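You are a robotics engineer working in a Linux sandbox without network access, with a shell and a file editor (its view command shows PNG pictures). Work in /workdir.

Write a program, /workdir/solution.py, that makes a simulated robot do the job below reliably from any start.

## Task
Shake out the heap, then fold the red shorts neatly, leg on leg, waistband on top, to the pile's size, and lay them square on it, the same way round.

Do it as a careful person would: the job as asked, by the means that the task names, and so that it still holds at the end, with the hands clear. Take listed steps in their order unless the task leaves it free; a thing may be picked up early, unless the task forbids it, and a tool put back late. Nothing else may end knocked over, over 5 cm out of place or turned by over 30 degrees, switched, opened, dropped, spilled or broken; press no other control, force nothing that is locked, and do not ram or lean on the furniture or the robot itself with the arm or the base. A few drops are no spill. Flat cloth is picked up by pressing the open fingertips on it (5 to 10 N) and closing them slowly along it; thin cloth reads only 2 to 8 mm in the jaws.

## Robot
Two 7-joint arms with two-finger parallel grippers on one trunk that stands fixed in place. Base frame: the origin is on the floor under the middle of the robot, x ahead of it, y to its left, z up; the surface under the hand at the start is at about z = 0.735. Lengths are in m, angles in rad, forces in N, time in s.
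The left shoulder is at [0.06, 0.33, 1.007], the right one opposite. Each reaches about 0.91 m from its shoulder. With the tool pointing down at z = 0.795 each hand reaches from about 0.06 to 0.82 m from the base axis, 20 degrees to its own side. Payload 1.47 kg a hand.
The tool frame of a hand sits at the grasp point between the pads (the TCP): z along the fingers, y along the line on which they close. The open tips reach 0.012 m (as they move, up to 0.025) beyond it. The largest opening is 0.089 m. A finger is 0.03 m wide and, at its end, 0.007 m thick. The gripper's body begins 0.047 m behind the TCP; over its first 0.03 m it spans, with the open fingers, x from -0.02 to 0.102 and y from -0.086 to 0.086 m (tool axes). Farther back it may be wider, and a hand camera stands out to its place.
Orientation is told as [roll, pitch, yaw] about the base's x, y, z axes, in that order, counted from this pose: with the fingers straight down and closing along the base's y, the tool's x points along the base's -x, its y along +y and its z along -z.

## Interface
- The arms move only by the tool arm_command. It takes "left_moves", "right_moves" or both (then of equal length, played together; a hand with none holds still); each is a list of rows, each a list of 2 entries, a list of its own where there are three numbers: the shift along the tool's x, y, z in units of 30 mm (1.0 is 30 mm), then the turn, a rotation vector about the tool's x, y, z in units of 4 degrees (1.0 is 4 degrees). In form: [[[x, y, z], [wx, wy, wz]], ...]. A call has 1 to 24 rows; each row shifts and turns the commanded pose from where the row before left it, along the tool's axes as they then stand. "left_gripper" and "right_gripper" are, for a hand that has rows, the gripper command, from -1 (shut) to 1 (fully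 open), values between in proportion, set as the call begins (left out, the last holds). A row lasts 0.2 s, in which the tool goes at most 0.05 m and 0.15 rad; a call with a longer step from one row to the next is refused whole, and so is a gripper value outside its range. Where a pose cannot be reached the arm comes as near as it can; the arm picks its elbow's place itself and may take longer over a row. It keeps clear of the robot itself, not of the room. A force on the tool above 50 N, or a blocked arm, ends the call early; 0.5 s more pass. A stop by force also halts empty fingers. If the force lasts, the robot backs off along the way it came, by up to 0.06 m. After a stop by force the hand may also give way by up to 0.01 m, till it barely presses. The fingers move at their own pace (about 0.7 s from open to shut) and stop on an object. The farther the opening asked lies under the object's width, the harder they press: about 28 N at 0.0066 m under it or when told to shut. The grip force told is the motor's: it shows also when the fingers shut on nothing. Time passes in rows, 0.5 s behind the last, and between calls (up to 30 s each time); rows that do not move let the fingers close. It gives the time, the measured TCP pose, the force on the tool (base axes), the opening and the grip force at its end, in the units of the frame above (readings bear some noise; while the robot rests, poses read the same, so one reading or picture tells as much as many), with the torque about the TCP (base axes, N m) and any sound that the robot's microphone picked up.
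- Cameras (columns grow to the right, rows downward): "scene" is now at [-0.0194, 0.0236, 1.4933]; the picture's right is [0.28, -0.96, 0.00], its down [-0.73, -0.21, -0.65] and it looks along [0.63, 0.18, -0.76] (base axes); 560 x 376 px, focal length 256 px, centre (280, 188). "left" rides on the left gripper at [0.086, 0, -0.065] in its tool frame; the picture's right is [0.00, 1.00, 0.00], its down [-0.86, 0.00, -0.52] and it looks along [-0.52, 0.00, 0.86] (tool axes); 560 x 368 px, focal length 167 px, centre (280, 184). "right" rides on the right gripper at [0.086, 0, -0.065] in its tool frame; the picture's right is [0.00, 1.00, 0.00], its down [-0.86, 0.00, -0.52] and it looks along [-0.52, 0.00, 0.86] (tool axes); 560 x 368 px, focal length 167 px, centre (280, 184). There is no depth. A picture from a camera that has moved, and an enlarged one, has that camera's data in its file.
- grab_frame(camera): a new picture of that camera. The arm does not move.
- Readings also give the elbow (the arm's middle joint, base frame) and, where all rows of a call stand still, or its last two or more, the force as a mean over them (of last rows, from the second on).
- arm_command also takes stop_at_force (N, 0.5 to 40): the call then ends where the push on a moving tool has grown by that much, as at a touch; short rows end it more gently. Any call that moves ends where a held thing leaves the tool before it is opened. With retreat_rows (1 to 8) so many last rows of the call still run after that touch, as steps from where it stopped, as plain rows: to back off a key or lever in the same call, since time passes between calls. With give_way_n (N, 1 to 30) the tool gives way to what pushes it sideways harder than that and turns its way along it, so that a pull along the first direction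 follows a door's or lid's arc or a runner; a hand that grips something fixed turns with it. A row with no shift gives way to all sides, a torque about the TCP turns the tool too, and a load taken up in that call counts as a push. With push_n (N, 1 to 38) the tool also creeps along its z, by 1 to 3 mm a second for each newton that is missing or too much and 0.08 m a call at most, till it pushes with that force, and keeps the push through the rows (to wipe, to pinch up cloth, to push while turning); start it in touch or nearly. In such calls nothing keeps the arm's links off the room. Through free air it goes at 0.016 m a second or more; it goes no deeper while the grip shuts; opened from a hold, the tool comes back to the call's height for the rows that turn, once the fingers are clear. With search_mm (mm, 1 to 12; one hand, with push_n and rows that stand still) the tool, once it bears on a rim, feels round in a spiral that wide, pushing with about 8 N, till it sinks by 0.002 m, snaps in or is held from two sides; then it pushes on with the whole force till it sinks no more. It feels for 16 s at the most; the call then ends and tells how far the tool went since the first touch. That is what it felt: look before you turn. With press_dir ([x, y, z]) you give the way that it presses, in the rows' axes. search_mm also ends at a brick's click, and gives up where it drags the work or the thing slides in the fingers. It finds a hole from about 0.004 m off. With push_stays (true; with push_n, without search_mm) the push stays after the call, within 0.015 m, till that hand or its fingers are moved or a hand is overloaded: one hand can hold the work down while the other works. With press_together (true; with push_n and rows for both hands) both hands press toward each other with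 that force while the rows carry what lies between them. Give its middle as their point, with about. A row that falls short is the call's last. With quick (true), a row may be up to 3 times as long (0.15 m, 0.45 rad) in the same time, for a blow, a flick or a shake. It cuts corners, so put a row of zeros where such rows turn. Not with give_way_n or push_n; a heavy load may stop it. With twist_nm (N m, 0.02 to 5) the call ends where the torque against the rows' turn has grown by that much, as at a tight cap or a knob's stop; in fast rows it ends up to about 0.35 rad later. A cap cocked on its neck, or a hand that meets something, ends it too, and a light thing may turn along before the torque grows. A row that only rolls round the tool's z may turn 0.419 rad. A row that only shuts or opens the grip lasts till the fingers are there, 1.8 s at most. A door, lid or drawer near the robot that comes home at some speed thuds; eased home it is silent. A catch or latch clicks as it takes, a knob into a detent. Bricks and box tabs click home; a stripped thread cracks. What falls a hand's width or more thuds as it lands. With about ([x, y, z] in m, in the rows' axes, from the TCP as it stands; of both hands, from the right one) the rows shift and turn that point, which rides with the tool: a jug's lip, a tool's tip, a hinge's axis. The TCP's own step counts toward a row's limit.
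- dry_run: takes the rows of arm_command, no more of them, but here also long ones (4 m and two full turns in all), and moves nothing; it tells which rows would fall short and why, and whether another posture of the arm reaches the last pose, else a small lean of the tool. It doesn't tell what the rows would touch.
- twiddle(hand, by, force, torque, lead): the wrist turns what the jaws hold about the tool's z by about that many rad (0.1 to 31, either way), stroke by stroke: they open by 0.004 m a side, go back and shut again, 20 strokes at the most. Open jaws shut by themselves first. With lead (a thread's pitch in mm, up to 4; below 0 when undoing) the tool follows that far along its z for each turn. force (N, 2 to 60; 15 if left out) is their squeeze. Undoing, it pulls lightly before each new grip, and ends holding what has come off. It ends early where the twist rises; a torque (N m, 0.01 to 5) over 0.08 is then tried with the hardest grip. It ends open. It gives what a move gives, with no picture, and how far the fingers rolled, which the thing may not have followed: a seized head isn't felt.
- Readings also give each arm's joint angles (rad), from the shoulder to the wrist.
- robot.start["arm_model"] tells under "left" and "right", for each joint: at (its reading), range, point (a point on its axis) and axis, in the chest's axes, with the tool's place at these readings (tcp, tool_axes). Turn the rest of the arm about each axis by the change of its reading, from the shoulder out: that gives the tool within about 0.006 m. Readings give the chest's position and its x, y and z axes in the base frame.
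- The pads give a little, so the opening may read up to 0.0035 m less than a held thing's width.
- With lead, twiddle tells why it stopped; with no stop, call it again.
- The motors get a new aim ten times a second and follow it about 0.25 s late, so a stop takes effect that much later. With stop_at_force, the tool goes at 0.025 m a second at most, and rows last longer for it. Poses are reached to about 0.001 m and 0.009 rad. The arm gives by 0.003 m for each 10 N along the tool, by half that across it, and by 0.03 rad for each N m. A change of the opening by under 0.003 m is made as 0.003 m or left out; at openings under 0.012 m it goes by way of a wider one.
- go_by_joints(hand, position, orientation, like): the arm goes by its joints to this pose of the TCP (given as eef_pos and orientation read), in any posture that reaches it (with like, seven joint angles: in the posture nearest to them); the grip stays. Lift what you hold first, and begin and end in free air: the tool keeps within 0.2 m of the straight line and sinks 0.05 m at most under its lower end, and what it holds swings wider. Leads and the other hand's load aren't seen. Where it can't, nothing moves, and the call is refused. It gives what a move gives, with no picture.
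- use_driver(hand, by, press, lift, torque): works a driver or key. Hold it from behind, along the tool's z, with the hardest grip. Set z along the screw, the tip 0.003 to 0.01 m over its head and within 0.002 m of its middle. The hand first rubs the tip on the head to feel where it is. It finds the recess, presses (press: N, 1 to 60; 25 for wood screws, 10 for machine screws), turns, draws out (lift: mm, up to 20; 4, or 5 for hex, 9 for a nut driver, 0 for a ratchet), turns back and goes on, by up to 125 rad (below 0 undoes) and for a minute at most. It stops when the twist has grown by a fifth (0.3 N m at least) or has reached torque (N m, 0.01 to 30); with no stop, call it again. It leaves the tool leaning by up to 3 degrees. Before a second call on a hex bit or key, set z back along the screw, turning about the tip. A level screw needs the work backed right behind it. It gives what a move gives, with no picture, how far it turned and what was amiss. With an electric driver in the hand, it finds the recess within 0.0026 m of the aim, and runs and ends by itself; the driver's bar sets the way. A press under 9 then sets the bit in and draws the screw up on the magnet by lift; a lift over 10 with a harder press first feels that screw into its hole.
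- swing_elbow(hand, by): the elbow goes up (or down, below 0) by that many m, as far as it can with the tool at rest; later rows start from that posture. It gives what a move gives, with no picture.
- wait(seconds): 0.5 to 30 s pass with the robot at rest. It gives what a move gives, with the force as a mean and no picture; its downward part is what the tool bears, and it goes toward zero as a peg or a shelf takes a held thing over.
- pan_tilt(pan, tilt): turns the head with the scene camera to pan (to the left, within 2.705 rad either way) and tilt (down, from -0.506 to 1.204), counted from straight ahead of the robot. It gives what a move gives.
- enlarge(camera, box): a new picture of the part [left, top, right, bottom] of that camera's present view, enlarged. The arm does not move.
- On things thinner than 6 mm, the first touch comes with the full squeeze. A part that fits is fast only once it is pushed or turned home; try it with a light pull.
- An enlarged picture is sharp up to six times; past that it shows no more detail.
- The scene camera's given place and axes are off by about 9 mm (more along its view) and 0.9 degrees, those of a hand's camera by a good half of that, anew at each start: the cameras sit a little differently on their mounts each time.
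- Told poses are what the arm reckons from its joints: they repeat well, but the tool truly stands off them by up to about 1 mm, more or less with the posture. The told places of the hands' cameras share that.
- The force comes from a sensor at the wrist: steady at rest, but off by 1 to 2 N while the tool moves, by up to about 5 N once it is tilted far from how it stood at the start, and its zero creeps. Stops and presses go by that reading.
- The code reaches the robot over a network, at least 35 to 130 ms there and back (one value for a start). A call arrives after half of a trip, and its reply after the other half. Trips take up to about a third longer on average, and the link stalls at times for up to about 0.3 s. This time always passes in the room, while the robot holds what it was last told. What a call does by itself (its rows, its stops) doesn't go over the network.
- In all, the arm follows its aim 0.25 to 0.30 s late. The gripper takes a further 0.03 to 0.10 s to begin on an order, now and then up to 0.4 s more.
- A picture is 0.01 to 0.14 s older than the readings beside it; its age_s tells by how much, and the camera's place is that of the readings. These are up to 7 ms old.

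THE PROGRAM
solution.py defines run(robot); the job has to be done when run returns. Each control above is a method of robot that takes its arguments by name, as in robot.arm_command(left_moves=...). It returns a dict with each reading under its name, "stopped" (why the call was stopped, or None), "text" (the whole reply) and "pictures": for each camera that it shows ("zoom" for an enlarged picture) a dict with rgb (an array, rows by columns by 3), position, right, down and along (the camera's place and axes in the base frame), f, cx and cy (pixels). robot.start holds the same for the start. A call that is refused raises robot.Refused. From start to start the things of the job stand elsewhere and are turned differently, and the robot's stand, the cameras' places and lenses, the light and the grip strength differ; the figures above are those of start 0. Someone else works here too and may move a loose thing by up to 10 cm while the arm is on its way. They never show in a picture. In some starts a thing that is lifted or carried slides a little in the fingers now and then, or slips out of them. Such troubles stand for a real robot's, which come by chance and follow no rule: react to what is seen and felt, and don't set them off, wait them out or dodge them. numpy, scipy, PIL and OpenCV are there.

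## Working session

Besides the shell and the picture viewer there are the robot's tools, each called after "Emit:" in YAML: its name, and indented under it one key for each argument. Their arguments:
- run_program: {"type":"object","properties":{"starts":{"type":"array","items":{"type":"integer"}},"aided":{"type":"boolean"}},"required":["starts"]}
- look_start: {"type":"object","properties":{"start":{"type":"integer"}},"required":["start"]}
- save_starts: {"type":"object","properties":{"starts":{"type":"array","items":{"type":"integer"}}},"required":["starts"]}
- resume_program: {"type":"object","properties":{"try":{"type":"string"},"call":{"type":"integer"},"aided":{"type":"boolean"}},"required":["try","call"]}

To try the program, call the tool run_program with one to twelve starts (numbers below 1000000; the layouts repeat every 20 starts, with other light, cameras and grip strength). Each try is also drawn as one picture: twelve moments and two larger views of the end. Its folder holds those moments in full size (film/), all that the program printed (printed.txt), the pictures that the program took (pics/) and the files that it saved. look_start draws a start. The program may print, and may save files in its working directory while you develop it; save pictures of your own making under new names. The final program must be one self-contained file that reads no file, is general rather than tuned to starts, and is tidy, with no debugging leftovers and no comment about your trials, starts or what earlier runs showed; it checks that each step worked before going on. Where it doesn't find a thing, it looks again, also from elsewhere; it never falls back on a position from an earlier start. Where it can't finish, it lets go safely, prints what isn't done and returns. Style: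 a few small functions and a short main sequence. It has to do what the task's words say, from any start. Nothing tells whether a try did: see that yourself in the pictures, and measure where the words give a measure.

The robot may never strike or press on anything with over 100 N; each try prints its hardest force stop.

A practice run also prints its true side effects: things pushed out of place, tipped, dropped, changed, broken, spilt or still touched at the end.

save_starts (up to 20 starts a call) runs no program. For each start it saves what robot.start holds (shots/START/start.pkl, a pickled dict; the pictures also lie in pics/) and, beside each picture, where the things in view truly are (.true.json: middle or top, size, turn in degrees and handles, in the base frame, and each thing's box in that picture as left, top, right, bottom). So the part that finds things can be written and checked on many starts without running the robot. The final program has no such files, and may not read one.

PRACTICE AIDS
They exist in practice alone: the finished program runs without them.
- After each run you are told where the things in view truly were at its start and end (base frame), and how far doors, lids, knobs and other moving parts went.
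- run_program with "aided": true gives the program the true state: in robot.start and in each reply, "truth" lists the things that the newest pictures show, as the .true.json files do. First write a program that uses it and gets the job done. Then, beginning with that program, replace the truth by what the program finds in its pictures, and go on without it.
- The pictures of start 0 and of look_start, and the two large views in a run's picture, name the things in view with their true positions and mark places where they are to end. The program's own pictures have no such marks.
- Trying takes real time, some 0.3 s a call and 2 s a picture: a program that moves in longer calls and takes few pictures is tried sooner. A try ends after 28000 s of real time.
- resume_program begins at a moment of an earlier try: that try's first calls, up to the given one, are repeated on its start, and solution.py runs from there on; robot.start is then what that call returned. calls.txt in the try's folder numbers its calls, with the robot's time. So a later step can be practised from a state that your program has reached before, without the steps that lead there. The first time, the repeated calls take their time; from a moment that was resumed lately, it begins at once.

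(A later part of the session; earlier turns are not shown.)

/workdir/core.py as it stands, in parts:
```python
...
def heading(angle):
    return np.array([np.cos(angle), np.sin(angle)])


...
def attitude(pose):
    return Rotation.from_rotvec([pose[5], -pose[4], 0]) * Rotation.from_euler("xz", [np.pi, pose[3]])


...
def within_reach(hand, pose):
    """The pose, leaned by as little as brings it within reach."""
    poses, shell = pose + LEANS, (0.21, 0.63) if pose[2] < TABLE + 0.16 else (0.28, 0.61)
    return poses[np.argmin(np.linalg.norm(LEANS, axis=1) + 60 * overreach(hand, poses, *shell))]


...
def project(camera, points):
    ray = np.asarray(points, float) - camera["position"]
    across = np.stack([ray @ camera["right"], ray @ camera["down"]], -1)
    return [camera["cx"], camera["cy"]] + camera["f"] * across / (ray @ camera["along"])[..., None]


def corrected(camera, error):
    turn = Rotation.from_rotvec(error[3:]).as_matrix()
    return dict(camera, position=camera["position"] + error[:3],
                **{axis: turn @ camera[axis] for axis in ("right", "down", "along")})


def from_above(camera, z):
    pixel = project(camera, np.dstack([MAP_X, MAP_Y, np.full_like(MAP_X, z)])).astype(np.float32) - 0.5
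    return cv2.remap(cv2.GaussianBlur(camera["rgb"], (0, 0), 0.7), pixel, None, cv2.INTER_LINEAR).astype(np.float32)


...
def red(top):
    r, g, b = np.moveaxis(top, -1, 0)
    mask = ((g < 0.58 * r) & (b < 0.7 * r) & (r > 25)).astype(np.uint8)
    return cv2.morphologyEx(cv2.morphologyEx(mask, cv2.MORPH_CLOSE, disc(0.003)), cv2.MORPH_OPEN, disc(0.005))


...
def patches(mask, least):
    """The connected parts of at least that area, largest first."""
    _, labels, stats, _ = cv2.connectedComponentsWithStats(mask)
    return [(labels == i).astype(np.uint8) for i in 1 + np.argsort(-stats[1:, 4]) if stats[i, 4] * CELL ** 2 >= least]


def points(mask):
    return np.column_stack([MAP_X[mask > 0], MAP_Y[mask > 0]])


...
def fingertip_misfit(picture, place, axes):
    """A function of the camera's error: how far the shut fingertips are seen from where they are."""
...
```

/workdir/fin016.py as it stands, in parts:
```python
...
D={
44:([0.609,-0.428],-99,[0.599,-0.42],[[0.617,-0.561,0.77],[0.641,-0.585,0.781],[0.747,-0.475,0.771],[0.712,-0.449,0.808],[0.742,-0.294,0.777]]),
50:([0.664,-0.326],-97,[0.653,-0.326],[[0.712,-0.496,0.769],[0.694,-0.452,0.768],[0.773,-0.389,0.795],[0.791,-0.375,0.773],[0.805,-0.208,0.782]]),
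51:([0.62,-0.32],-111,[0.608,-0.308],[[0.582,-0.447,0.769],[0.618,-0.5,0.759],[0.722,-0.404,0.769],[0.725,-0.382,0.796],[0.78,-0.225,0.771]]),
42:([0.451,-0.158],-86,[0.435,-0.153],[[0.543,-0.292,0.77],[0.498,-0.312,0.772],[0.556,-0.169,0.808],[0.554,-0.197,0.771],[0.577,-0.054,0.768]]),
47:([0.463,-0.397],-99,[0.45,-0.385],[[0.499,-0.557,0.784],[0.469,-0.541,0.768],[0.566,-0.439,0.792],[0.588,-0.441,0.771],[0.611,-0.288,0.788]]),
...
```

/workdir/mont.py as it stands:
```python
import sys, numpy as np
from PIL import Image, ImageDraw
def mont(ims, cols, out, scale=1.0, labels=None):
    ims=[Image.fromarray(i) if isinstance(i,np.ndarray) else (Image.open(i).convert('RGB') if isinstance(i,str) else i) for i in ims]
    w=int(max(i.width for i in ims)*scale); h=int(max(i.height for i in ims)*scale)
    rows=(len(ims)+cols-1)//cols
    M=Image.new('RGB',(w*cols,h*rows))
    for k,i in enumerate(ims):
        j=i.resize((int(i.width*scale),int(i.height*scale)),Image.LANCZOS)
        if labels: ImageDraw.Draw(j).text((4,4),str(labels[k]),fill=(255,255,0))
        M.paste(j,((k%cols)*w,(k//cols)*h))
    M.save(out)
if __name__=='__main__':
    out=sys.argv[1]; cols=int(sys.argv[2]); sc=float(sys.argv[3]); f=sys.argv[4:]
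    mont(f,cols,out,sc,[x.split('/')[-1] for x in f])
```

View /workdir/view/a.png

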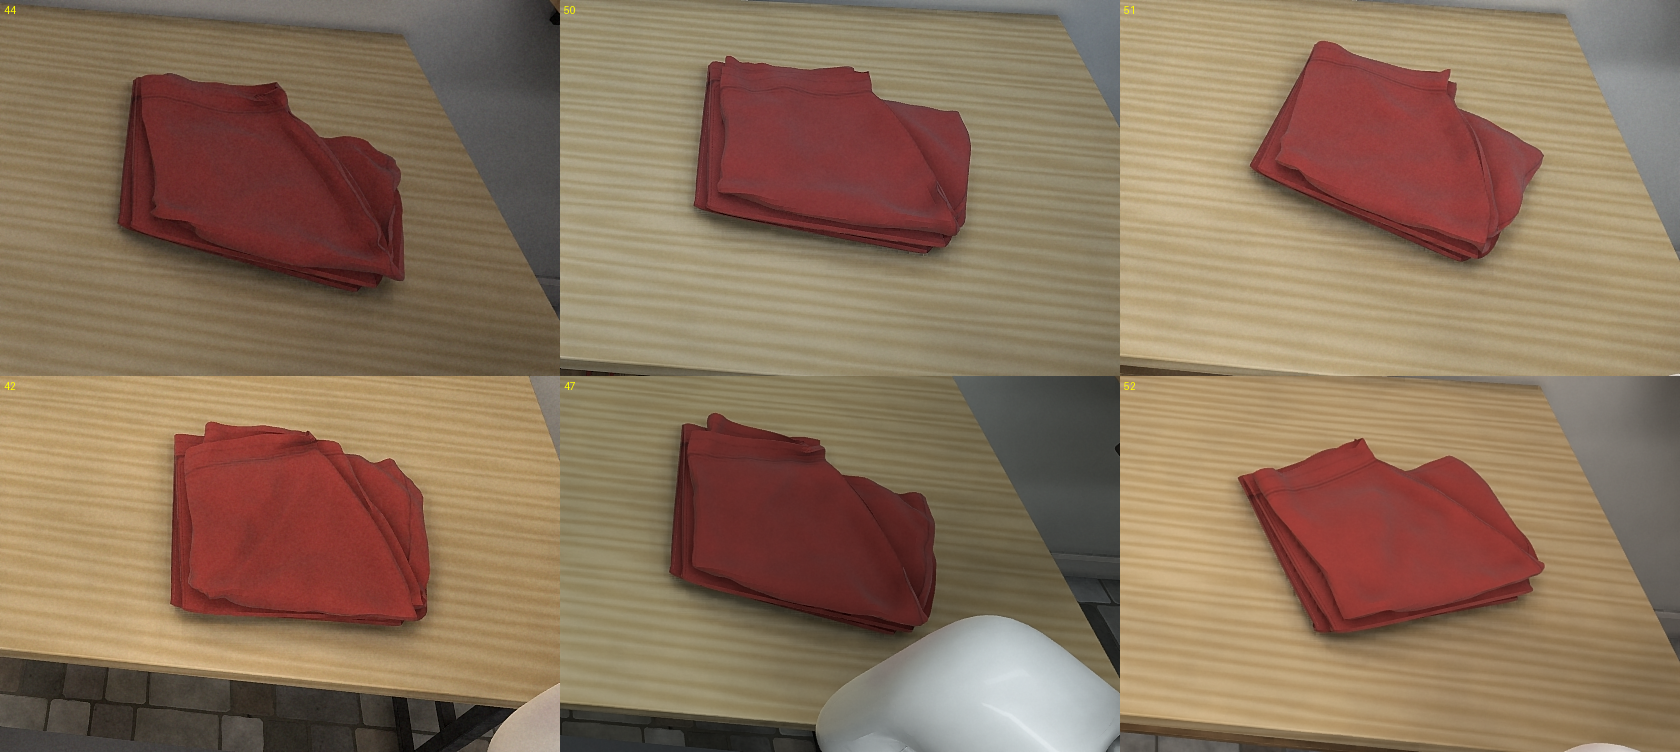

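View /workdir/view/b.png

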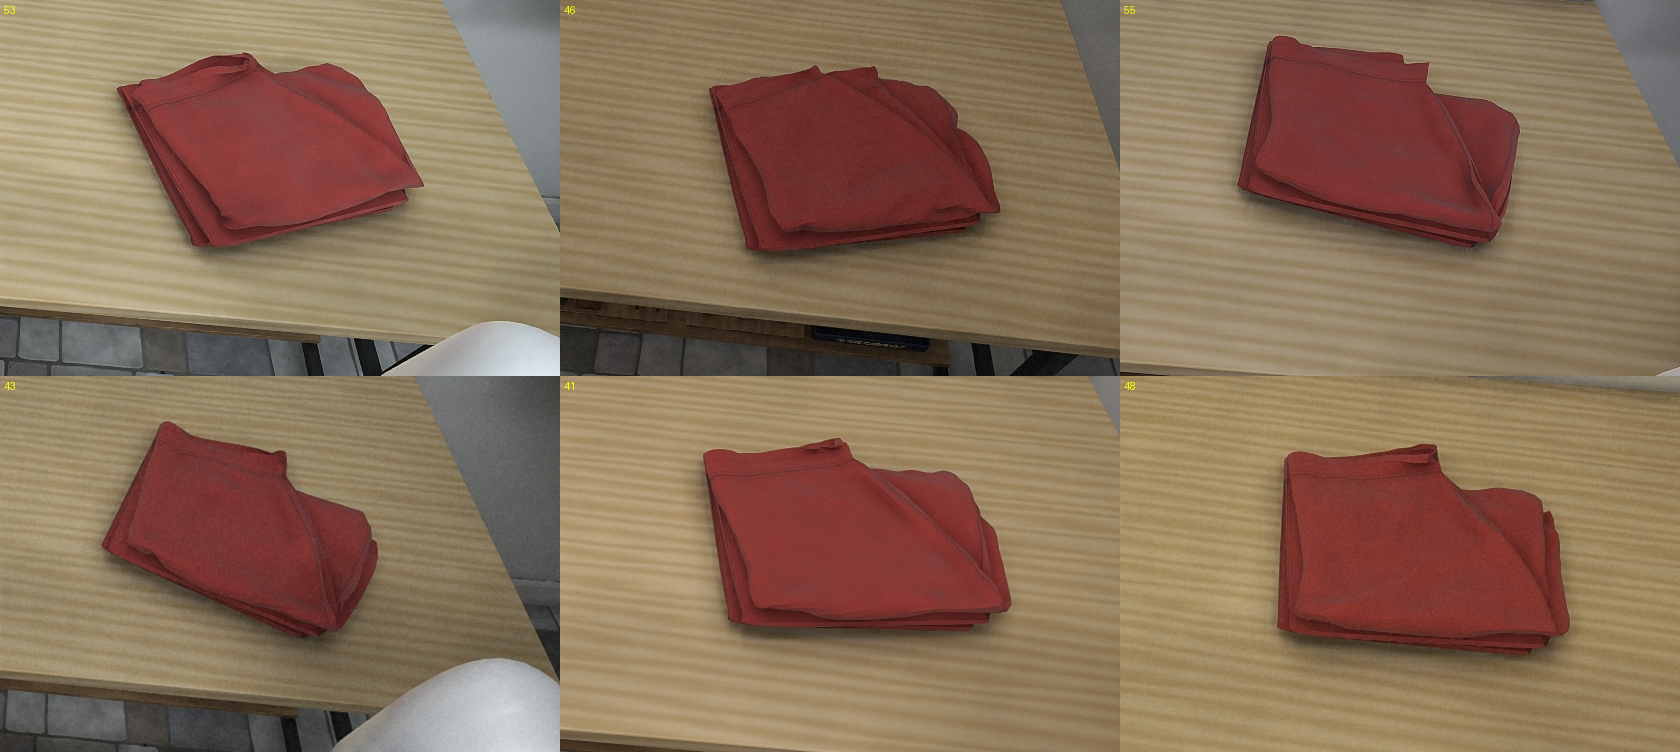

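```bash
cd /workdir && head -30 runs/016_start46/calls.txt | cut -c1-250; cat runs/016_start46/pics/006_zoom.json; echo; cat pf.py | head -40; for k in 42 46 47 53; do echo $k; ls runs/016_start$k/pics/*zoom.png | xargs -n1 basename | tr '\n' ' '; echo; cat runs/016_start$k/printed.txt; done
```

```text
1 1.1 s pan_tilt
2 1.2 s grab_frame
3 6.9 s arm_command
4 7.8 s arm_command
5 7.8 s enlarge
6 8.0 s enlarge
7 11.0 s arm_command
8 11.1 s enlarge
9 11.2 s enlarge
10 14.4 s arm_command
11 14.5 s enlarge
12 14.6 s enlarge
13 19.7 s arm_command
14 21.6 s go_by_joints
15 21.6 s grab_frame
16 21.9 s enlarge
17 22.1 s enlarge
18 25.6 s arm_command
19 31.3 s arm_command
20 35.1 s arm_command
21 37.3 s arm_command
22 42.3 s arm_command
23 42.4 s enlarge
24 42.5 s enlarge
25 43.8 s arm_command
26 47.1 s arm_command
27 48.9 s arm_command
28 50.6 s arm_command
29 52.0 s arm_command
30 56.0 s arm_command
{"position": [-0.0189, 0.0083, 1.49], "right": [0.0995, -0.995, 0.0], "down": [-0.7794, -0.078, -0.6217], "along": [0.6186, 0.0619, -0.7832], "f": 1381.3, "cx": 917.4, "cy": 253.5, "age_s": 0.052}
"""pile-frame views: pf.py cols z globs"""
import pickle,sys,glob,numpy as np,cv2,geo
from mont import mont
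def frame(cam,o,a,z,lo=(-0.06,-0.36),hi=(0.34,0.06),res=0.0009):
    u=np.array([np.cos(a),np.sin(a)]); v=np.array([-u[1],u[0]])
    V,U=np.meshgrid(np.arange(hi[1],lo[1],-res),np.arange(hi[0],lo[0],-res))
    P=np.dstack([o[0]+U*u[0]+V*v[0],o[1]+U*u[1]+V*v[1],np.full_like(U,z)])
    px=geo.project(cam,P.reshape(-1,3)).reshape(*U.shape,2).astype(np.float32)-0.5
    im=cv2.remap(cam['rgb'],px,None,cv2.INTER_CUBIC); im=np.clip((im.astype(float)-15)*1.5,0,255).astype(np.uint8)
    pix=lambda p:(int((hi[1]-p[1])/res),int((hi[0]-p[0])/res))
    for a_ in np.arange(-0.05,0.6,0.05):
        for b in np.arange(-0.35,0.06,0.05): cv2.circle(im,pix((a_,b)),1,(0,0,255),-1)
    return im,pix,lambda p:np.array([(p[:2]-o)@u,(p[:2]-o)@v])
def true_pile(f):
    import os
    for g in [f]+sorted(glob.glob(os.path.dirname(f)+'/look*.pkl'))[::-1]:
        p=[t for t in pickle.load(open(g,'rb'))['truth'] if 'folded' in t['name'] and t['centre'][2]>0.75]
        if p: break
    a=np.radians(p[0]['yaw']+90); u=np.array([np.cos(a),np.sin(a)]); v=np.array([-u[1],u[0]])
    return np.array(p[0]['centre'][:2])-0.139*u+0.1585*v,a
if __name__=='__main__':
    ims=[];lab=[]
    for f in [x for a in sys.argv[3:] for x in sorted(glob.glob(a))]:
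        d=pickle.load(open(f,'rb')); o,a=true_pile(f); im,pix,loc=frame(d['cam'],o,a,float(sys.argv[2]))
        cv2.rectangle(im,pix((0,0)),pix((0.278,-0.317)),(255,255,0),1)
        t=[t for t in d['truth'] if 'football' in t['name']]
        if t and np.linalg.norm(loc(np.array(t[0]['centre'])))<0.3:
            for n,p in zip('HhwWn++++',t[0]['own_corners']+[t[0]['neck']]+t[0]['corners']):
                q=pix(loc(np.array(p))); cv2.circle(im,q,2,(0,255,0),-1); cv2.putText(im,n+f' {(p[2]-0.767)*1000:.0f}',(q[0]+4,q[1]),0,0.4,(0,255,255),1)
        ims.append(im); lab.append(f[5:-4].replace('start','').replace('look',''))
    mont(ims,int(sys.argv[1]),'view/a.png',1.0,lab)
42
006_zoom.png 007_zoom.png 009_zoom.png 010_zoom.png 013_zoom.png 014_zoom.png 019_zoom.png 020_zoom.png 028_zoom.png 029_zoom.png 042_zoom.png 043_zoom.png 055_zoom.png 070_zoom.png 071_zoom.png 083_zoom.png 095_zoom.png 108_zoom.png 118_zoom.png 136_zoom.png 137_zoom.png 159_zoom.png 171_zoom.png 172_zoom.png 183_zoom.png 184_zoom.png 195_zoom.png 206_zoom.png 216_zoom.png 224_zoom.png 241_zoom.png 242_zoom.png 265_zoom.png 
Setback: the shorts do not lie smooth on the pile
46
006_zoom.png 007_zoom.png 009_zoom.png 010_zoom.png 013_zoom.png 014_zoom.png 019_zoom.png 020_zoom.png 028_zoom.png 030_zoom.png 042_zoom.png 043_zoom.png 056_zoom.png 071_zoom.png 072_zoom.png 084_zoom.png 086_zoom.png 099_zoom.png 101_zoom.png 114_zoom.png 124_zoom.png 133_zoom.png 152_zoom.png 153_zoom.png 178_zoom.png 190_zoom.png 191_zoom.png 202_zoom.png 203_zoom.png 213_zoom.png 215_zoom.png 228_zoom.png 238_zoom.png 245_zoom.png 262_zoom.png 263_zoom.png 287_zoom.png 
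Setback: the shorts do not lie smooth on the pile
47
006_zoom.png 007_zoom.png 009_zoom.png 010_zoom.png 013_zoom.png 014_zoom.png 019_zoom.png 020_zoom.png 028_zoom.png 029_zoom.png 042_zoom.png 043_zoom.png 055_zoom.png 071_zoom.png 072_zoom.png 084_zoom.png 096_zoom.png 109_zoom.png 123_zoom.png 131_zoom.png 150_zoom.png 158_zoom.png 159_zoom.png 169_zoom.png 170_zoom.png 180_zoom.png 181_zoom.png 192_zoom.png 193_zoom.png 203_zoom.png 204_zoom.png 214_zoom.png 215_zoom.png 227_zoom.png 228_zoom.png 238_zoom.png 239_zoom.png 249_zoom.png 261_zoom.png 270_zoom.png 279_zoom.png 294_zoom.png 295_zoom.png 316_zoom.png 
Setback: the cloth slipped from the fingers
53
006_zoom.png 007_zoom.png 009_zoom.png 010_zoom.png 013_zoom.png 014_zoom.png 019_zoom.png 020_zoom.png 028_zoom.png 030_zoom.png 042_zoom.png 043_zoom.png 055_zoom.png 057_zoom.png 071_zoom.png 073_zoom.png 086_zoom.png 095_zoom.png 103_zoom.png 123_zoom.png 124_zoom.png 150_zoom.png 162_zoom.png 163_zoom.png 173_zoom.png 174_zoom.png 184_zoom.png 185_zoom.png 196_zoom.png 197_zoom.png 207_zoom.png 218_zoom.png 220_zoom.png 227_zoom.png 228_zoom.png 238_zoom.png 253_zoom.png 254_zoom.png 264_zoom.png 266_zoom.png 277_zoom.png 279_zoom.png 291_zoom.png 301_zoom.png 309_zoom.png 325_zoom.png 326_zoom.png 348_zoom.png 
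Setback: the shorts do not lie square on the pile
```

```bash
cd /workdir && cat > un.py <<'EOF'
"""rebuild calibrated cameras of unaided runs from their pictures"""
import glob, json, re, numpy as np, cv2
from PIL import Image
from scipy.optimize import least_squares
from scipy.spatial.transform import Rotation
import core as C
def load(f):
    d=json.load(open(f[:-4]+'.json'))
    d={k:(np.array(v) if isinstance(v,list) else v) for k,v in d.items()}
    d['rgb']=np.array(Image.open(f).convert('RGB')); return d
def zooms(r): return sorted(glob.glob(r+'/pics/*_zoom.png'))
def calib(r):
    Z=zooms(r); mis=[]; i=0
    for left,right in (([0.45,0.42,0.91],[0.42,-0.02,0.93]),([0.62,0.2,0.93],[0.6,-0.2,0.91]),([0.42,0.1,0.93],[0.42,-0.42,0.91])):
        for hand,p in (('left',[*left,-1.1,0.4,-0.8]),('right',[*right,1.1,0.4,0.8])):
            p=C.within_reach(hand,np.array(p)); mis.append(C.fingertip_misfit(load(Z[i]),p[:3],C.attitude(p))); i+=1
    return least_squares(lambda e: np.concatenate([e[:3]/0.006,e[3:]/0.01]+[f(e)/0.0015 for f in mis]),np.zeros(6),loss='soft_l1').x
def frame(cam,o,a,z,res=0.0009):
    U,V=C.heading(a),C.heading(a-np.pi/2)
    v,u=np.meshgrid(np.arange(-0.05,0.37,res),np.arange(0.33,-0.05,-res))
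    P=np.dstack([o[0]+u*U[0]+v*V[0],o[1]+u*U[1]+v*V[1],np.full_like(u,z)])
    px=C.project(cam,P).astype(np.float32)-0.5
    im=cv2.remap(cam['rgb'],px,None,cv2.INTER_CUBIC); im=np.clip((im.astype(float)-15)*1.5,0,255).astype(np.uint8)
    pix=lambda u,v:(int((v+0.05)/res),int((0.33-u)/res))
    cv2.rectangle(im,pix(0,0),pix(0.278,0.317),(255,255,0),1)
    for m,c in ((0.025,(0,255,255)),(-0.015,(0,255,0))):
        for uu in np.arange(m,0.278-m,0.01):
            for vv in (m,0.317-m): cv2.circle(im,pix(uu,vv),0,c,-1)
        for vv in np.arange(m,0.317-m,0.01):
            for uu in (m,0.278-m): cv2.circle(im,pix(uu,vv),0,c,-1)
    return im,pix
def pile(c,yaw):
    a=np.radians(yaw+90); return np.array(c)-0.139*C.heading(a)-0.1585*C.heading(a-np.pi/2),a
EOF
cat > t_un.py <<'EOF'
from un import *
from fin016 import D
from mont import mont
ims=[];lab=[]
for k,(c,yaw,mid,P) in D.items():
    r=f'runs/016_start{k}'; e=calib(r); o,a=pile(c,yaw)
    im,pix=frame(C.corrected(load(zooms(r)[-1]),e),o,a,0.785)
    for n,p in zip('HhwWn',P):
        q=np.array(p[:2])-o; q=pix(q@C.heading(a),q@C.heading(a-np.pi/2)); cv2.circle(im,q,2,(0,255,0),-1); cv2.putText(im,n+' %.0f'%((p[2]-0.767)*1e3),(q[0]+4,q[1]),0,0.4,(0,255,255),1)
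    ims.append(im); lab.append(k)
mont(ims,4,'view/a.png',1.0,lab)
EOF
python3 t_un.py
```

```text
(no output)
```

View /workdir/view/a.png

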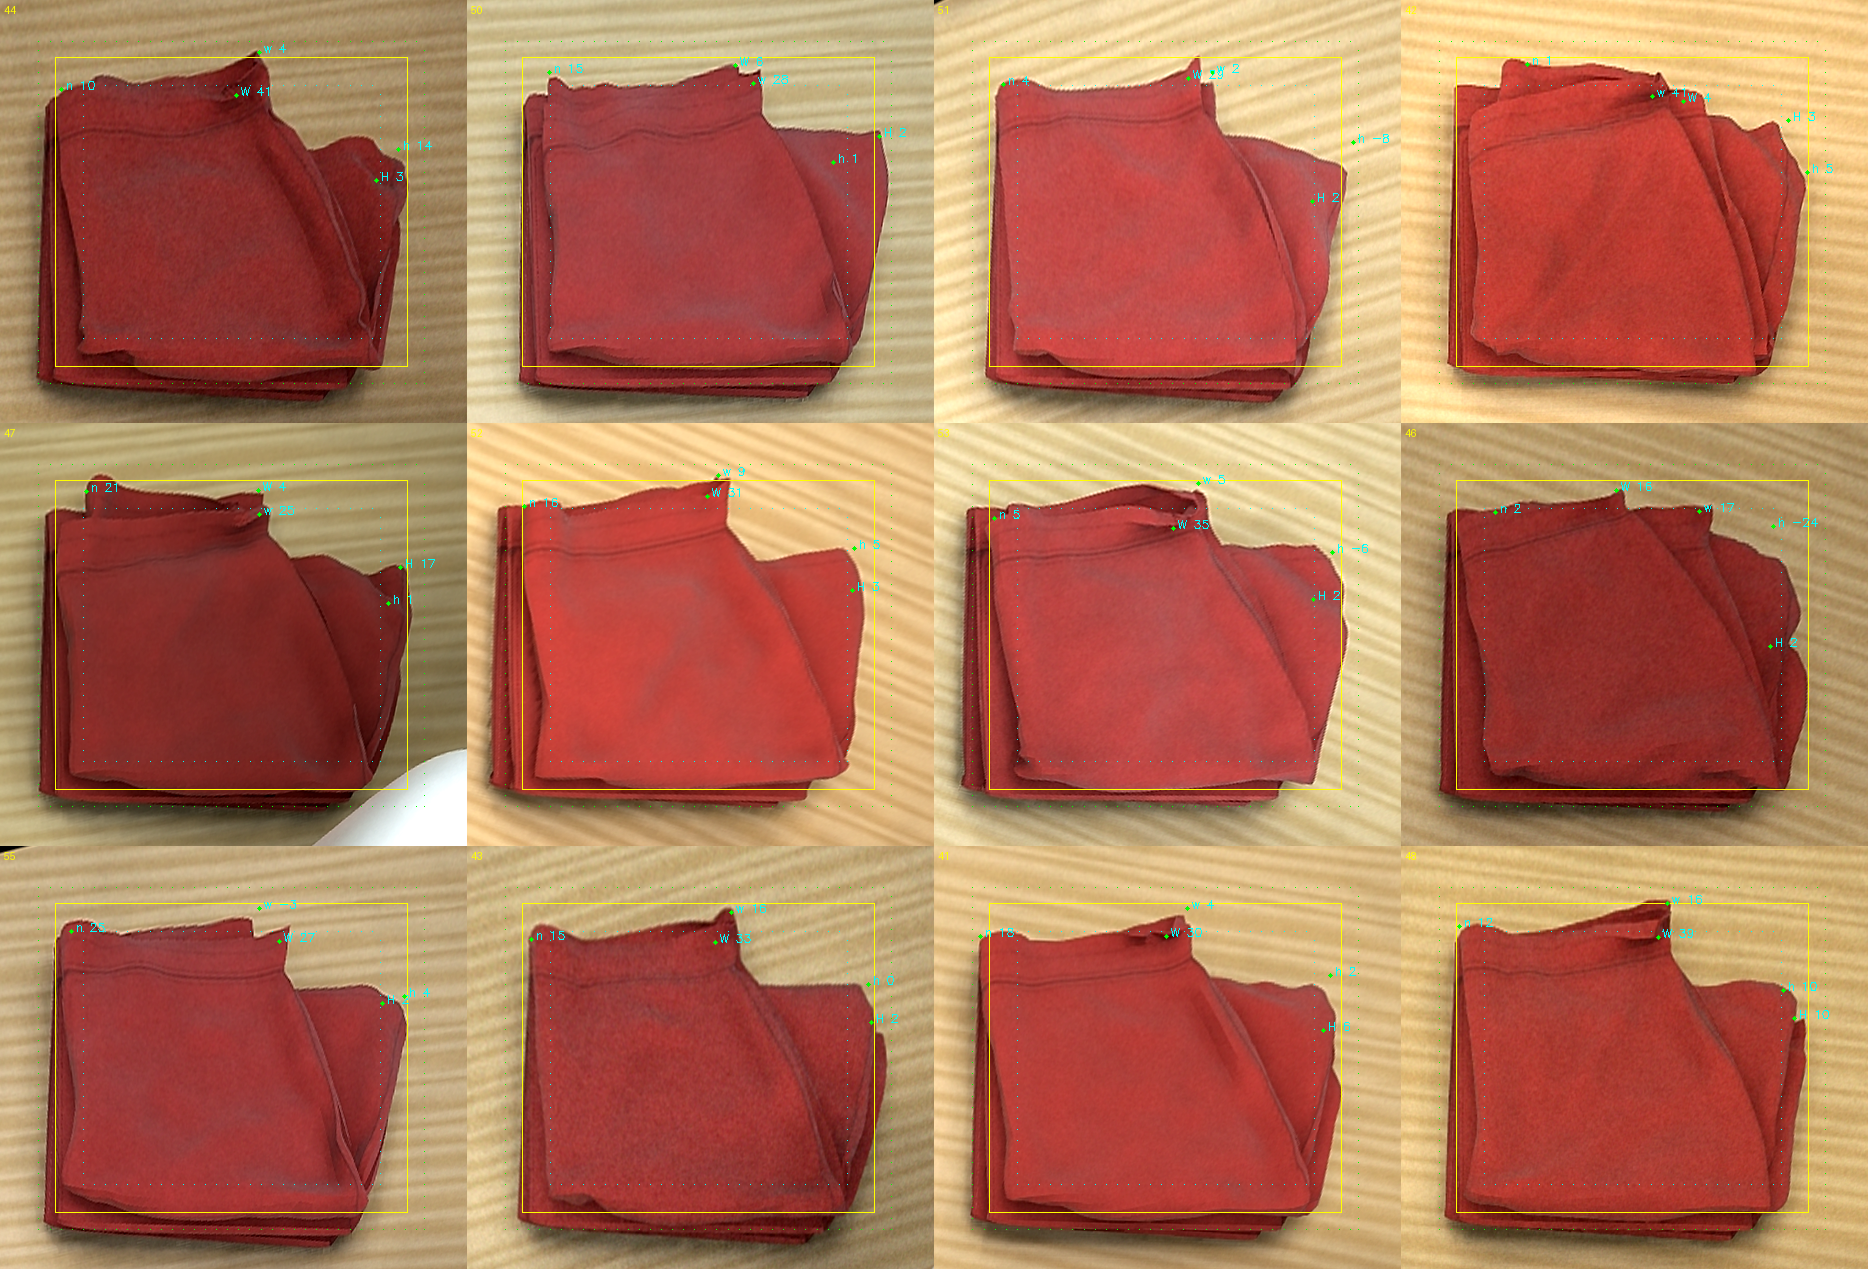

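```bash
cd /workdir && cat > t_un2.py <<'EOF'
from un import *
from fin016 import D
from mont import mont
import sys
def flat(cam,z=0.742,res=0.0011):
    top=C.from_above(cam,z); m=C.patches(C.red(top)&(C.MAP_Y>-0.0)&(C.MAP_Y<0.7),0.02)
    return m
ims=[];lab=[]
sel=[(42,136,159),(42,241,265),(46,152,178),(46,262,287),(53,123,150),(53,325,348)]
for k,i,j in sel:
    r=f'runs/016_start{k}'
    for n in (i,j):
        ims.append(Image.open(f'{r}/pics/{n:03d}_zoom.png').convert('RGB')); lab.append(f'{k}:{n}')
mont(ims,4,'view/a.png',0.85,lab)
EOF
python3 t_un2.py
```

```text
(no output)
```

View /workdir/view/a.png

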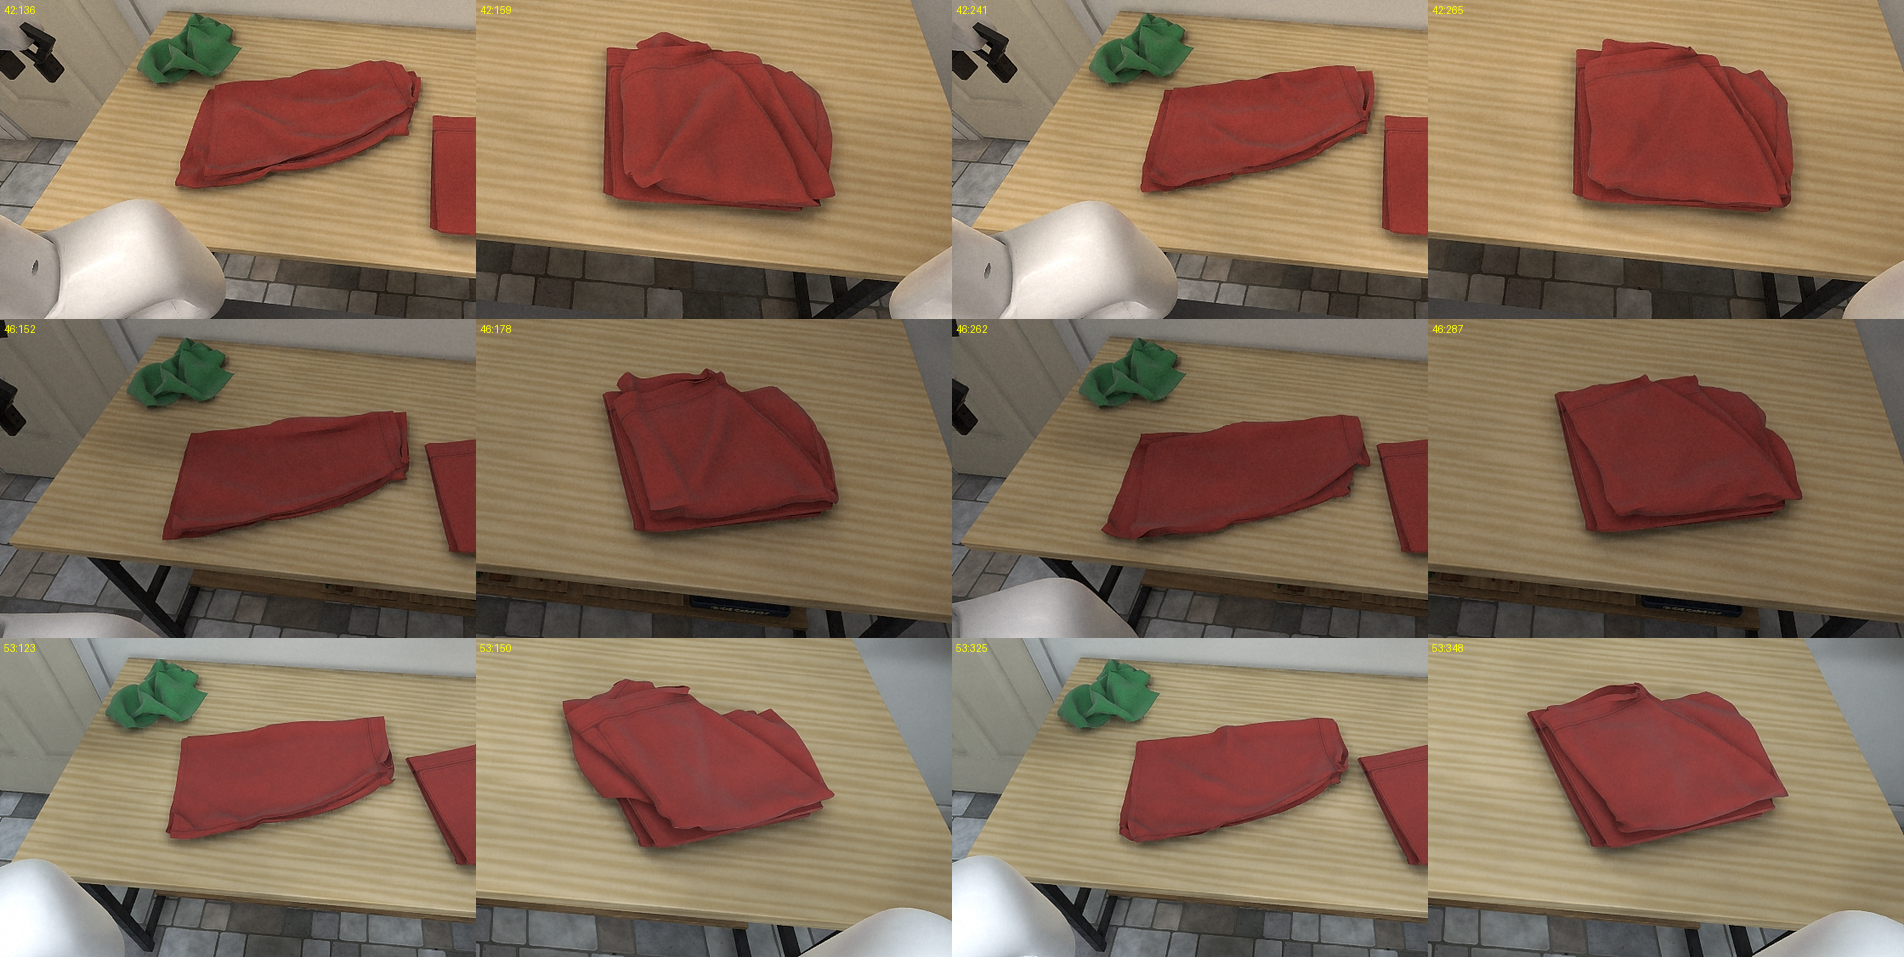

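```bash
cd /workdir && cat > t_un3.py <<'EOF'
from un import *
from fin016 import D
from mont import mont
import pickle
out={}
for k in D:
    r=f'runs/016_start{k}'; e=calib(r); Z=zooms(r); out[k]=e
    print(k,[int(z[-12:-9]) for z in Z[6:]])
pickle.dump(out,open('cal016.pkl','wb'))
EOF
python3 t_un3.py; sed -n '60,125p' runs/016_start46/calls.txt | awk '{printf "%s:%s:%s  ",$1,$2,$4} END{print ""}'
```

```text
44 [19, 20, 29, 30, 43, 44, 57, 73, 74, 86, 88, 101, 103, 118, 128, 136, 153, 154, 179]
50 [20, 21, 30, 31, 44, 45, 57, 73, 74, 86, 101, 102, 113, 114, 125, 139, 140, 151, 152, 162, 164, 176, 185, 193, 210, 211, 234]
51 [19, 20, 28, 30, 42, 43, 56, 70, 72, 85, 95, 104, 122, 123, 147]
42 [19, 20, 28, 29, 42, 43, 55, 70, 71, 83, 95, 108, 118, 136, 137, 159, 171, 172, 183, 184, 195, 206, 216, 224, 241, 242, 265]
47 [19, 20, 28, 29, 42, 43, 55, 71, 72, 84, 96, 109, 123, 131, 150, 158, 159, 169, 170, 180, 181, 192, 193, 203, 204, 214, 215, 227, 228, 238, 239, 249, 261, 270, 279, 294, 295, 316]
52 [20, 21, 30, 31, 43, 45, 58, 60, 74, 76, 89, 99, 109, 127, 128, 153]
53 [19, 20, 28, 30, 42, 43, 55, 57, 71, 73, 86, 95, 103, 123, 124, 150, 162, 163, 173, 174, 184, 185, 196, 197, 207, 218, 220, 227, 228, 238, 253, 254, 264, 266, 277, 279, 291, 301, 309, 325, 326, 348]
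46 [19, 20, 28, 30, 42, 43, 56, 71, 72, 84, 86, 99, 101, 114, 124, 133, 152, 153, 178, 190, 191, 202, 203, 213, 215, 228, 238, 245, 262, 263, 287]
55 [19, 20, 28, 29, 42, 43, 56, 58, 72, 83, 93, 112, 113, 137]
43 [20, 21, 29, 30, 43, 44, 56, 58, 71, 73, 86, 97, 106, 124, 125, 148]
41 [19, 20, 28, 29, 42, 43, 56, 75, 76, 87, 90, 102, 104, 117, 127, 137, 154, 155, 180]
48 [19, 20, 28, 29, 42, 43, 55, 57, 71, 73, 86, 88, 101, 113, 115, 123, 124, 134, 146, 156, 165, 182, 183, 206]
60:136.2:arm_command  61:138.5:arm_command  62:140.7:arm_command  63:145.9:arm_command  64:145.9:enlarge  65:147.2:arm_command  66:147.3:enlarge  67:148.6:arm_command  68:154.3:arm_command  69:156.3:arm_command  70:157.7:arm_command  71:159.7:arm_command  72:163.6:arm_command  73:166.4:arm_command  74:168.7:arm_command  75:173.0:arm_command  76:173.1:enlarge  77:175.1:arm_command  78:175.1:enlarge  79:176.4:arm_command  80:181.6:arm_command  81:183.5:arm_command  82:184.7:arm_command  83:186.1:arm_command  84:190.3:arm_command  85:192.3:arm_command  86:194.5:arm_command  87:198.9:arm_command  88:199.0:enlarge  89:200.4:arm_command  90:205.9:arm_command  91:207.8:arm_command  92:209.6:arm_command  93:211.6:arm_command  94:213.2:arm_command  95:214.7:arm_command  96:216.4:arm_command  97:216.5:enlarge  98:219.4:arm_command  99:221.2:arm_command  100:223.6:arm_command  101:225.8:arm_command  102:227.4:arm_command  103:228.9:arm_command  104:230.1:arm_command  105:230.2:enlarge  106:232.7:arm_command  107:238.3:arm_command  108:240.3:arm_command  109:242.2:arm_command  110:244.2:arm_command  111:245.9:arm_command  112:251.5:arm_command  113:252.4:arm_command  114:254.3:arm_command  115:256.5:arm_command  116:260.9:arm_command  117:263.9:arm_command  118:265.5:arm_command  119:270.8:arm_command  120:274.1:go_by_joints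  121:274.2:enlarge  122:274.4:enlarge  123:280.2:arm_command  124:282.6:arm_command  125:285.0:arm_command  
```

```bash
cd /workdir && cat > t_un4.py <<'EOF'
from un import *
from mont import mont
import pickle
E=pickle.load(open('cal016.pkl','rb'))
DB={44:[153],50:[210],51:[122],42:[136,241],47:[294],52:[127],53:[123,325],46:[152,262],55:[112],43:[124],41:[154],48:[182]}
def rect(cam,o,a,z,ur,vr,res=0.0012):
    U,V=C.heading(a),C.heading(a-np.pi/2)
    v,u=np.meshgrid(np.arange(*vr,res),np.arange(ur[1],ur[0],-res))
    P=np.dstack([o[0]+u*U[0]+v*V[0],o[1]+u*U[1]+v*V[1],np.full_like(u,z)])
    im=cv2.remap(cam['rgb'],C.project(cam,P).astype(np.float32)-0.5,None,cv2.INTER_CUBIC)
    g=np.median(im[im.shape[0]//2-20:im.shape[0]//2+20,im.shape[1]//2-20:im.shape[1]//2+20,0])
    return np.clip((im.astype(float)*190/g-30)*1.15,0,255).astype(np.uint8)
def piece(cam):
    m=C.red(C.from_above(cam,0.738))&C.red(C.from_above(cam,0.75))
    ps=C.patches(m,0.05); return max(ps,key=lambda p:C.points(p)[:,1].mean())
if __name__=='__main__':
  ims=[];lab=[]
  for k,L in DB.items():
    for n in L:
        cam=C.corrected(load(f'runs/016_start{k}/pics/{n:03d}_zoom.png'),E[k]); P=C.points(piece(cam))
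        along,across=P@C.heading(C.SLANT-np.pi/2),P@C.heading(C.SLANT)
        w=[np.ptp(across[abs(along.max()-s-along)<0.004]) for s in (0.025,0.04,0.07,0.11,0.24,0.4)]
        print(k,n,'len %.0f'%(np.ptp(along)*1e3),np.round(np.array(w)*1e3),'area %.4f'%(len(P)*C.CELL**2))
        ims.append(rect(cam,P.mean(0),C.SLANT,0.742,(-0.17,0.16),(-0.27,0.29))); lab.append(f'{k}:{n}')
  mont(ims,4,'view/a.png',1.0,lab)
EOF
python3 t_un4.py
```

```text
44 153 len 473 [179. 184. 199. 214. 243. 252.] area 0.1068
50 210 len 485 [177. 181. 194. 210. 252. 260.] area 0.1112
51 122 len 480 [190. 192. 211. 222. 260. 251.] area 0.1131
42 136 len 507 [114. 183. 212. 237. 268. 272.] area 0.1198
42 241 len 486 [148. 187. 202. 228. 257. 260.] area 0.1143
47 294 len 482 [176. 181. 201. 227. 255. 252.] area 0.1119
52 127 len 481 [180. 181. 206. 222. 252. 270.] area 0.1125
53 123 len 479 [188. 191. 208. 224. 258. 257.] area 0.1124
53 325 len 483 [161. 183. 201. 222. 255. 256.] area 0.1111
46 152 len 474 [187. 190. 206. 221. 261. 260.] area 0.1122
46 262 len 508 [131. 178. 217. 227. 255. 252.] area 0.1165
55 112 len 480 [189. 192. 209. 219. 251. 258.] area 0.1131
43 124 len 473 [187. 192. 203. 216. 257. 250.] area 0.1095
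41 154 len 474 [182. 182. 204. 223. 251. 255.] area 0.1106
48 182 len 469 [187. 190. 213. 224. 252. 265.] area 0.1110
```

View /workdir/view/a.png

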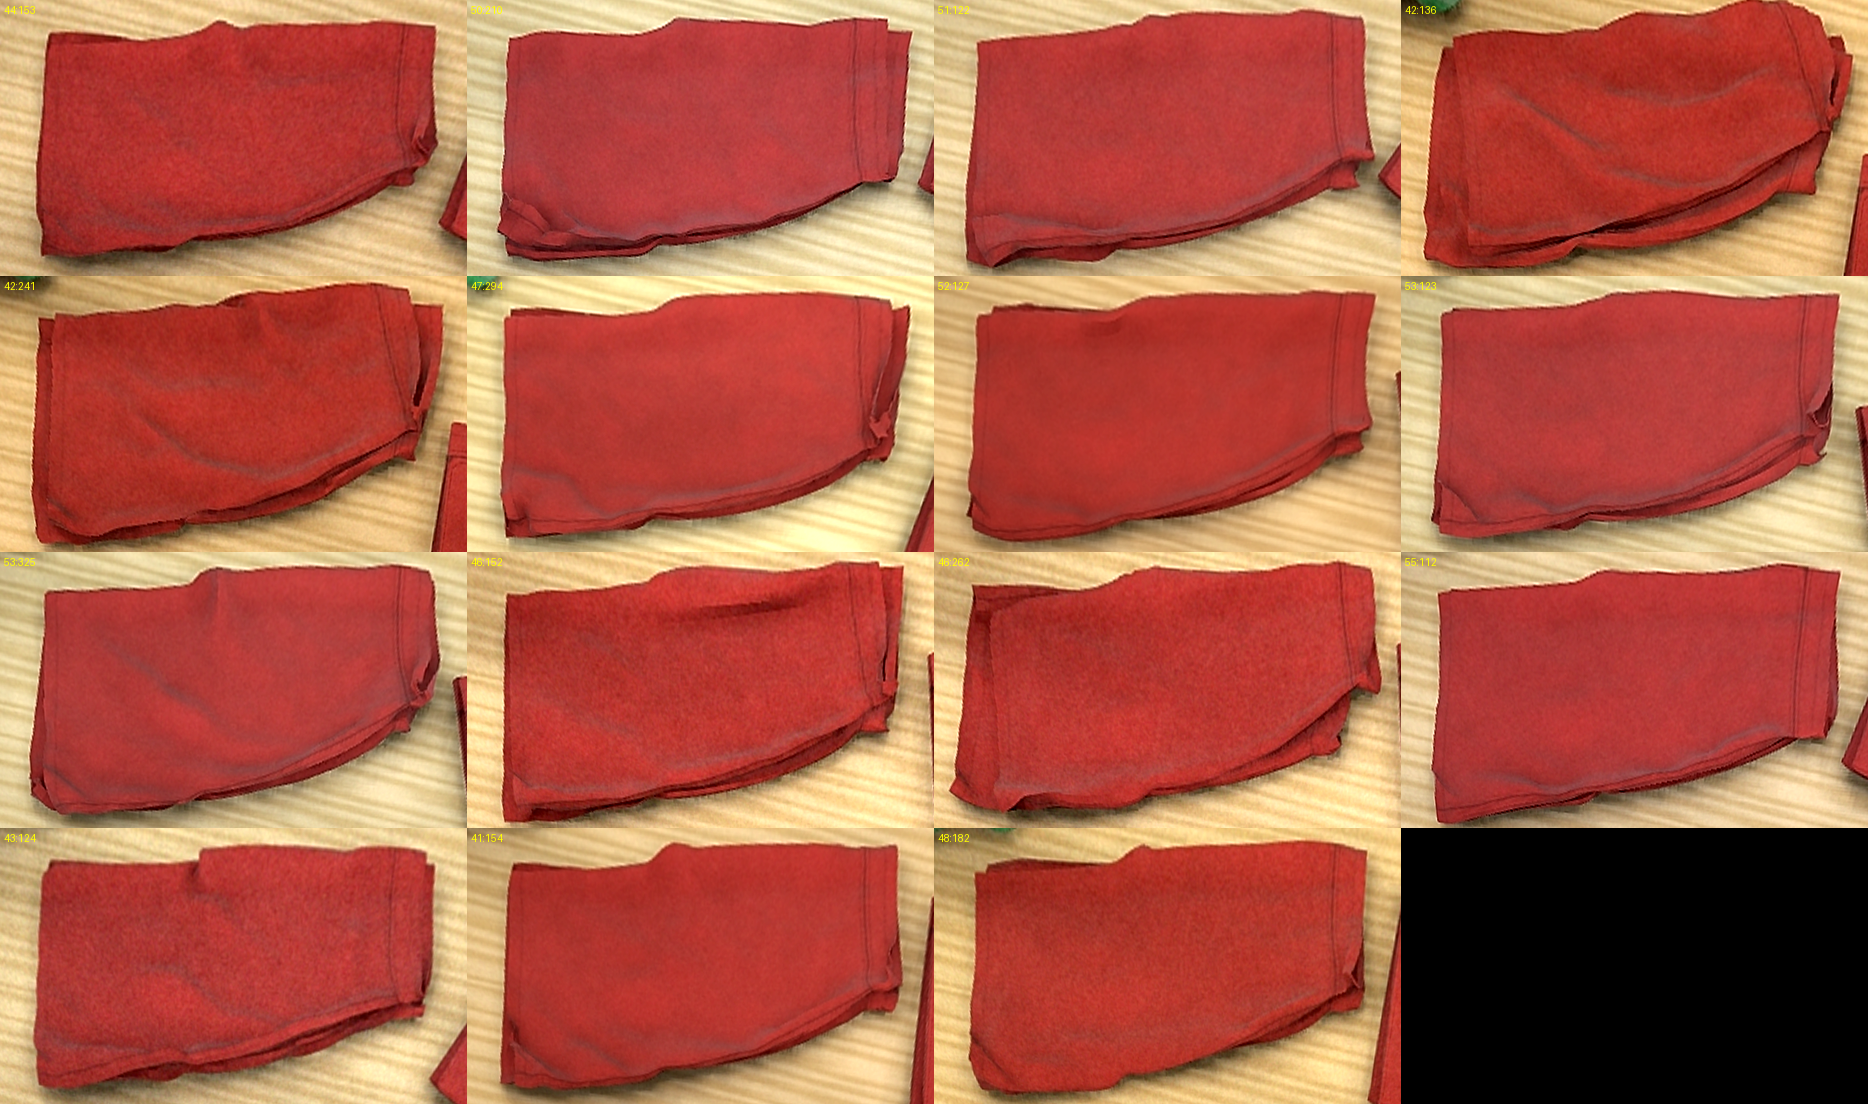

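```bash
cd /workdir && cat > t_un5.py <<'EOF'
from un import *
from mont import mont
sel=[(42,95),(42,108),(42,118),(42,136),(42,206),(42,216),(42,224),(42,241),(46,228),(46,238),(46,245),(46,262),(46,114),(46,124),(46,133),(46,152)]
mont([Image.open(f'runs/016_start{k}/pics/{n:03d}_zoom.png').convert('RGB') for k,n in sel],4,'view/a.png',0.85,[f'{k}:{n}' for k,n in sel])
EOF
python3 t_un5.py; cat t_sk.py | head -40
```

```text
import glob,pickle,sys,numpy as np,core as C
from pf import true_pile
for r in sorted([x for a in sys.argv[1:] for x in glob.glob(a)]):
    fs=sorted(glob.glob(r+'/look*'))
    for j in range(2,len(fs)):
        if not(fs[j].endswith('_pile.pkl') and 'let_go' in fs[j-1] and 'stay' in fs[j-2]): continue
        i=max(k for k in range(j) if 'folded_piece' in fs[k]); d=pickle.load(open(fs[i],'rb')); m=np.unpackbits(d['mask'])[:400*720].reshape(400,720)
        class S: shorts=lambda s,*a: m
        cloth,angle=C.folded_piece(S())
        along, across = cloth @ C.heading(C.SLANT - np.pi / 2), cloth @ C.heading(C.SLANT)
        stations = np.arange(along.min() + 0.04, along.max() - 0.03, 0.01); edge = [across[abs(along - s) < 0.004].max() for s in stations]
        a0=C.SLANT - np.pi / 2 + np.arctan(np.polyfit(stations, edge, 1)[0])
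        t=[t for t in pickle.load(open(fs[j],'rb'))['truth'] if 'football' in t['name']][0]; o,a=true_pile(fs[j]); R=np.array([C.heading(a-np.pi/2),C.heading(a)])
        f=lambda p:'(%4.0f %4.0f)'%tuple(1e3*R@(np.array(p[:2])-o))
        print(r[5:].ljust(12),'skew %.2f'%(a0-angle),'w',[round(np.ptp(cloth@C.heading(a0-s+np.pi/2))*1e3) for s in (0,0.04,0.08,0.12,0.16)],'HhwWn',*map(f,t['own_corners']+[t['neck']]),'corners',*map(f,t['corners']),'mid',f(t['centre']))
```

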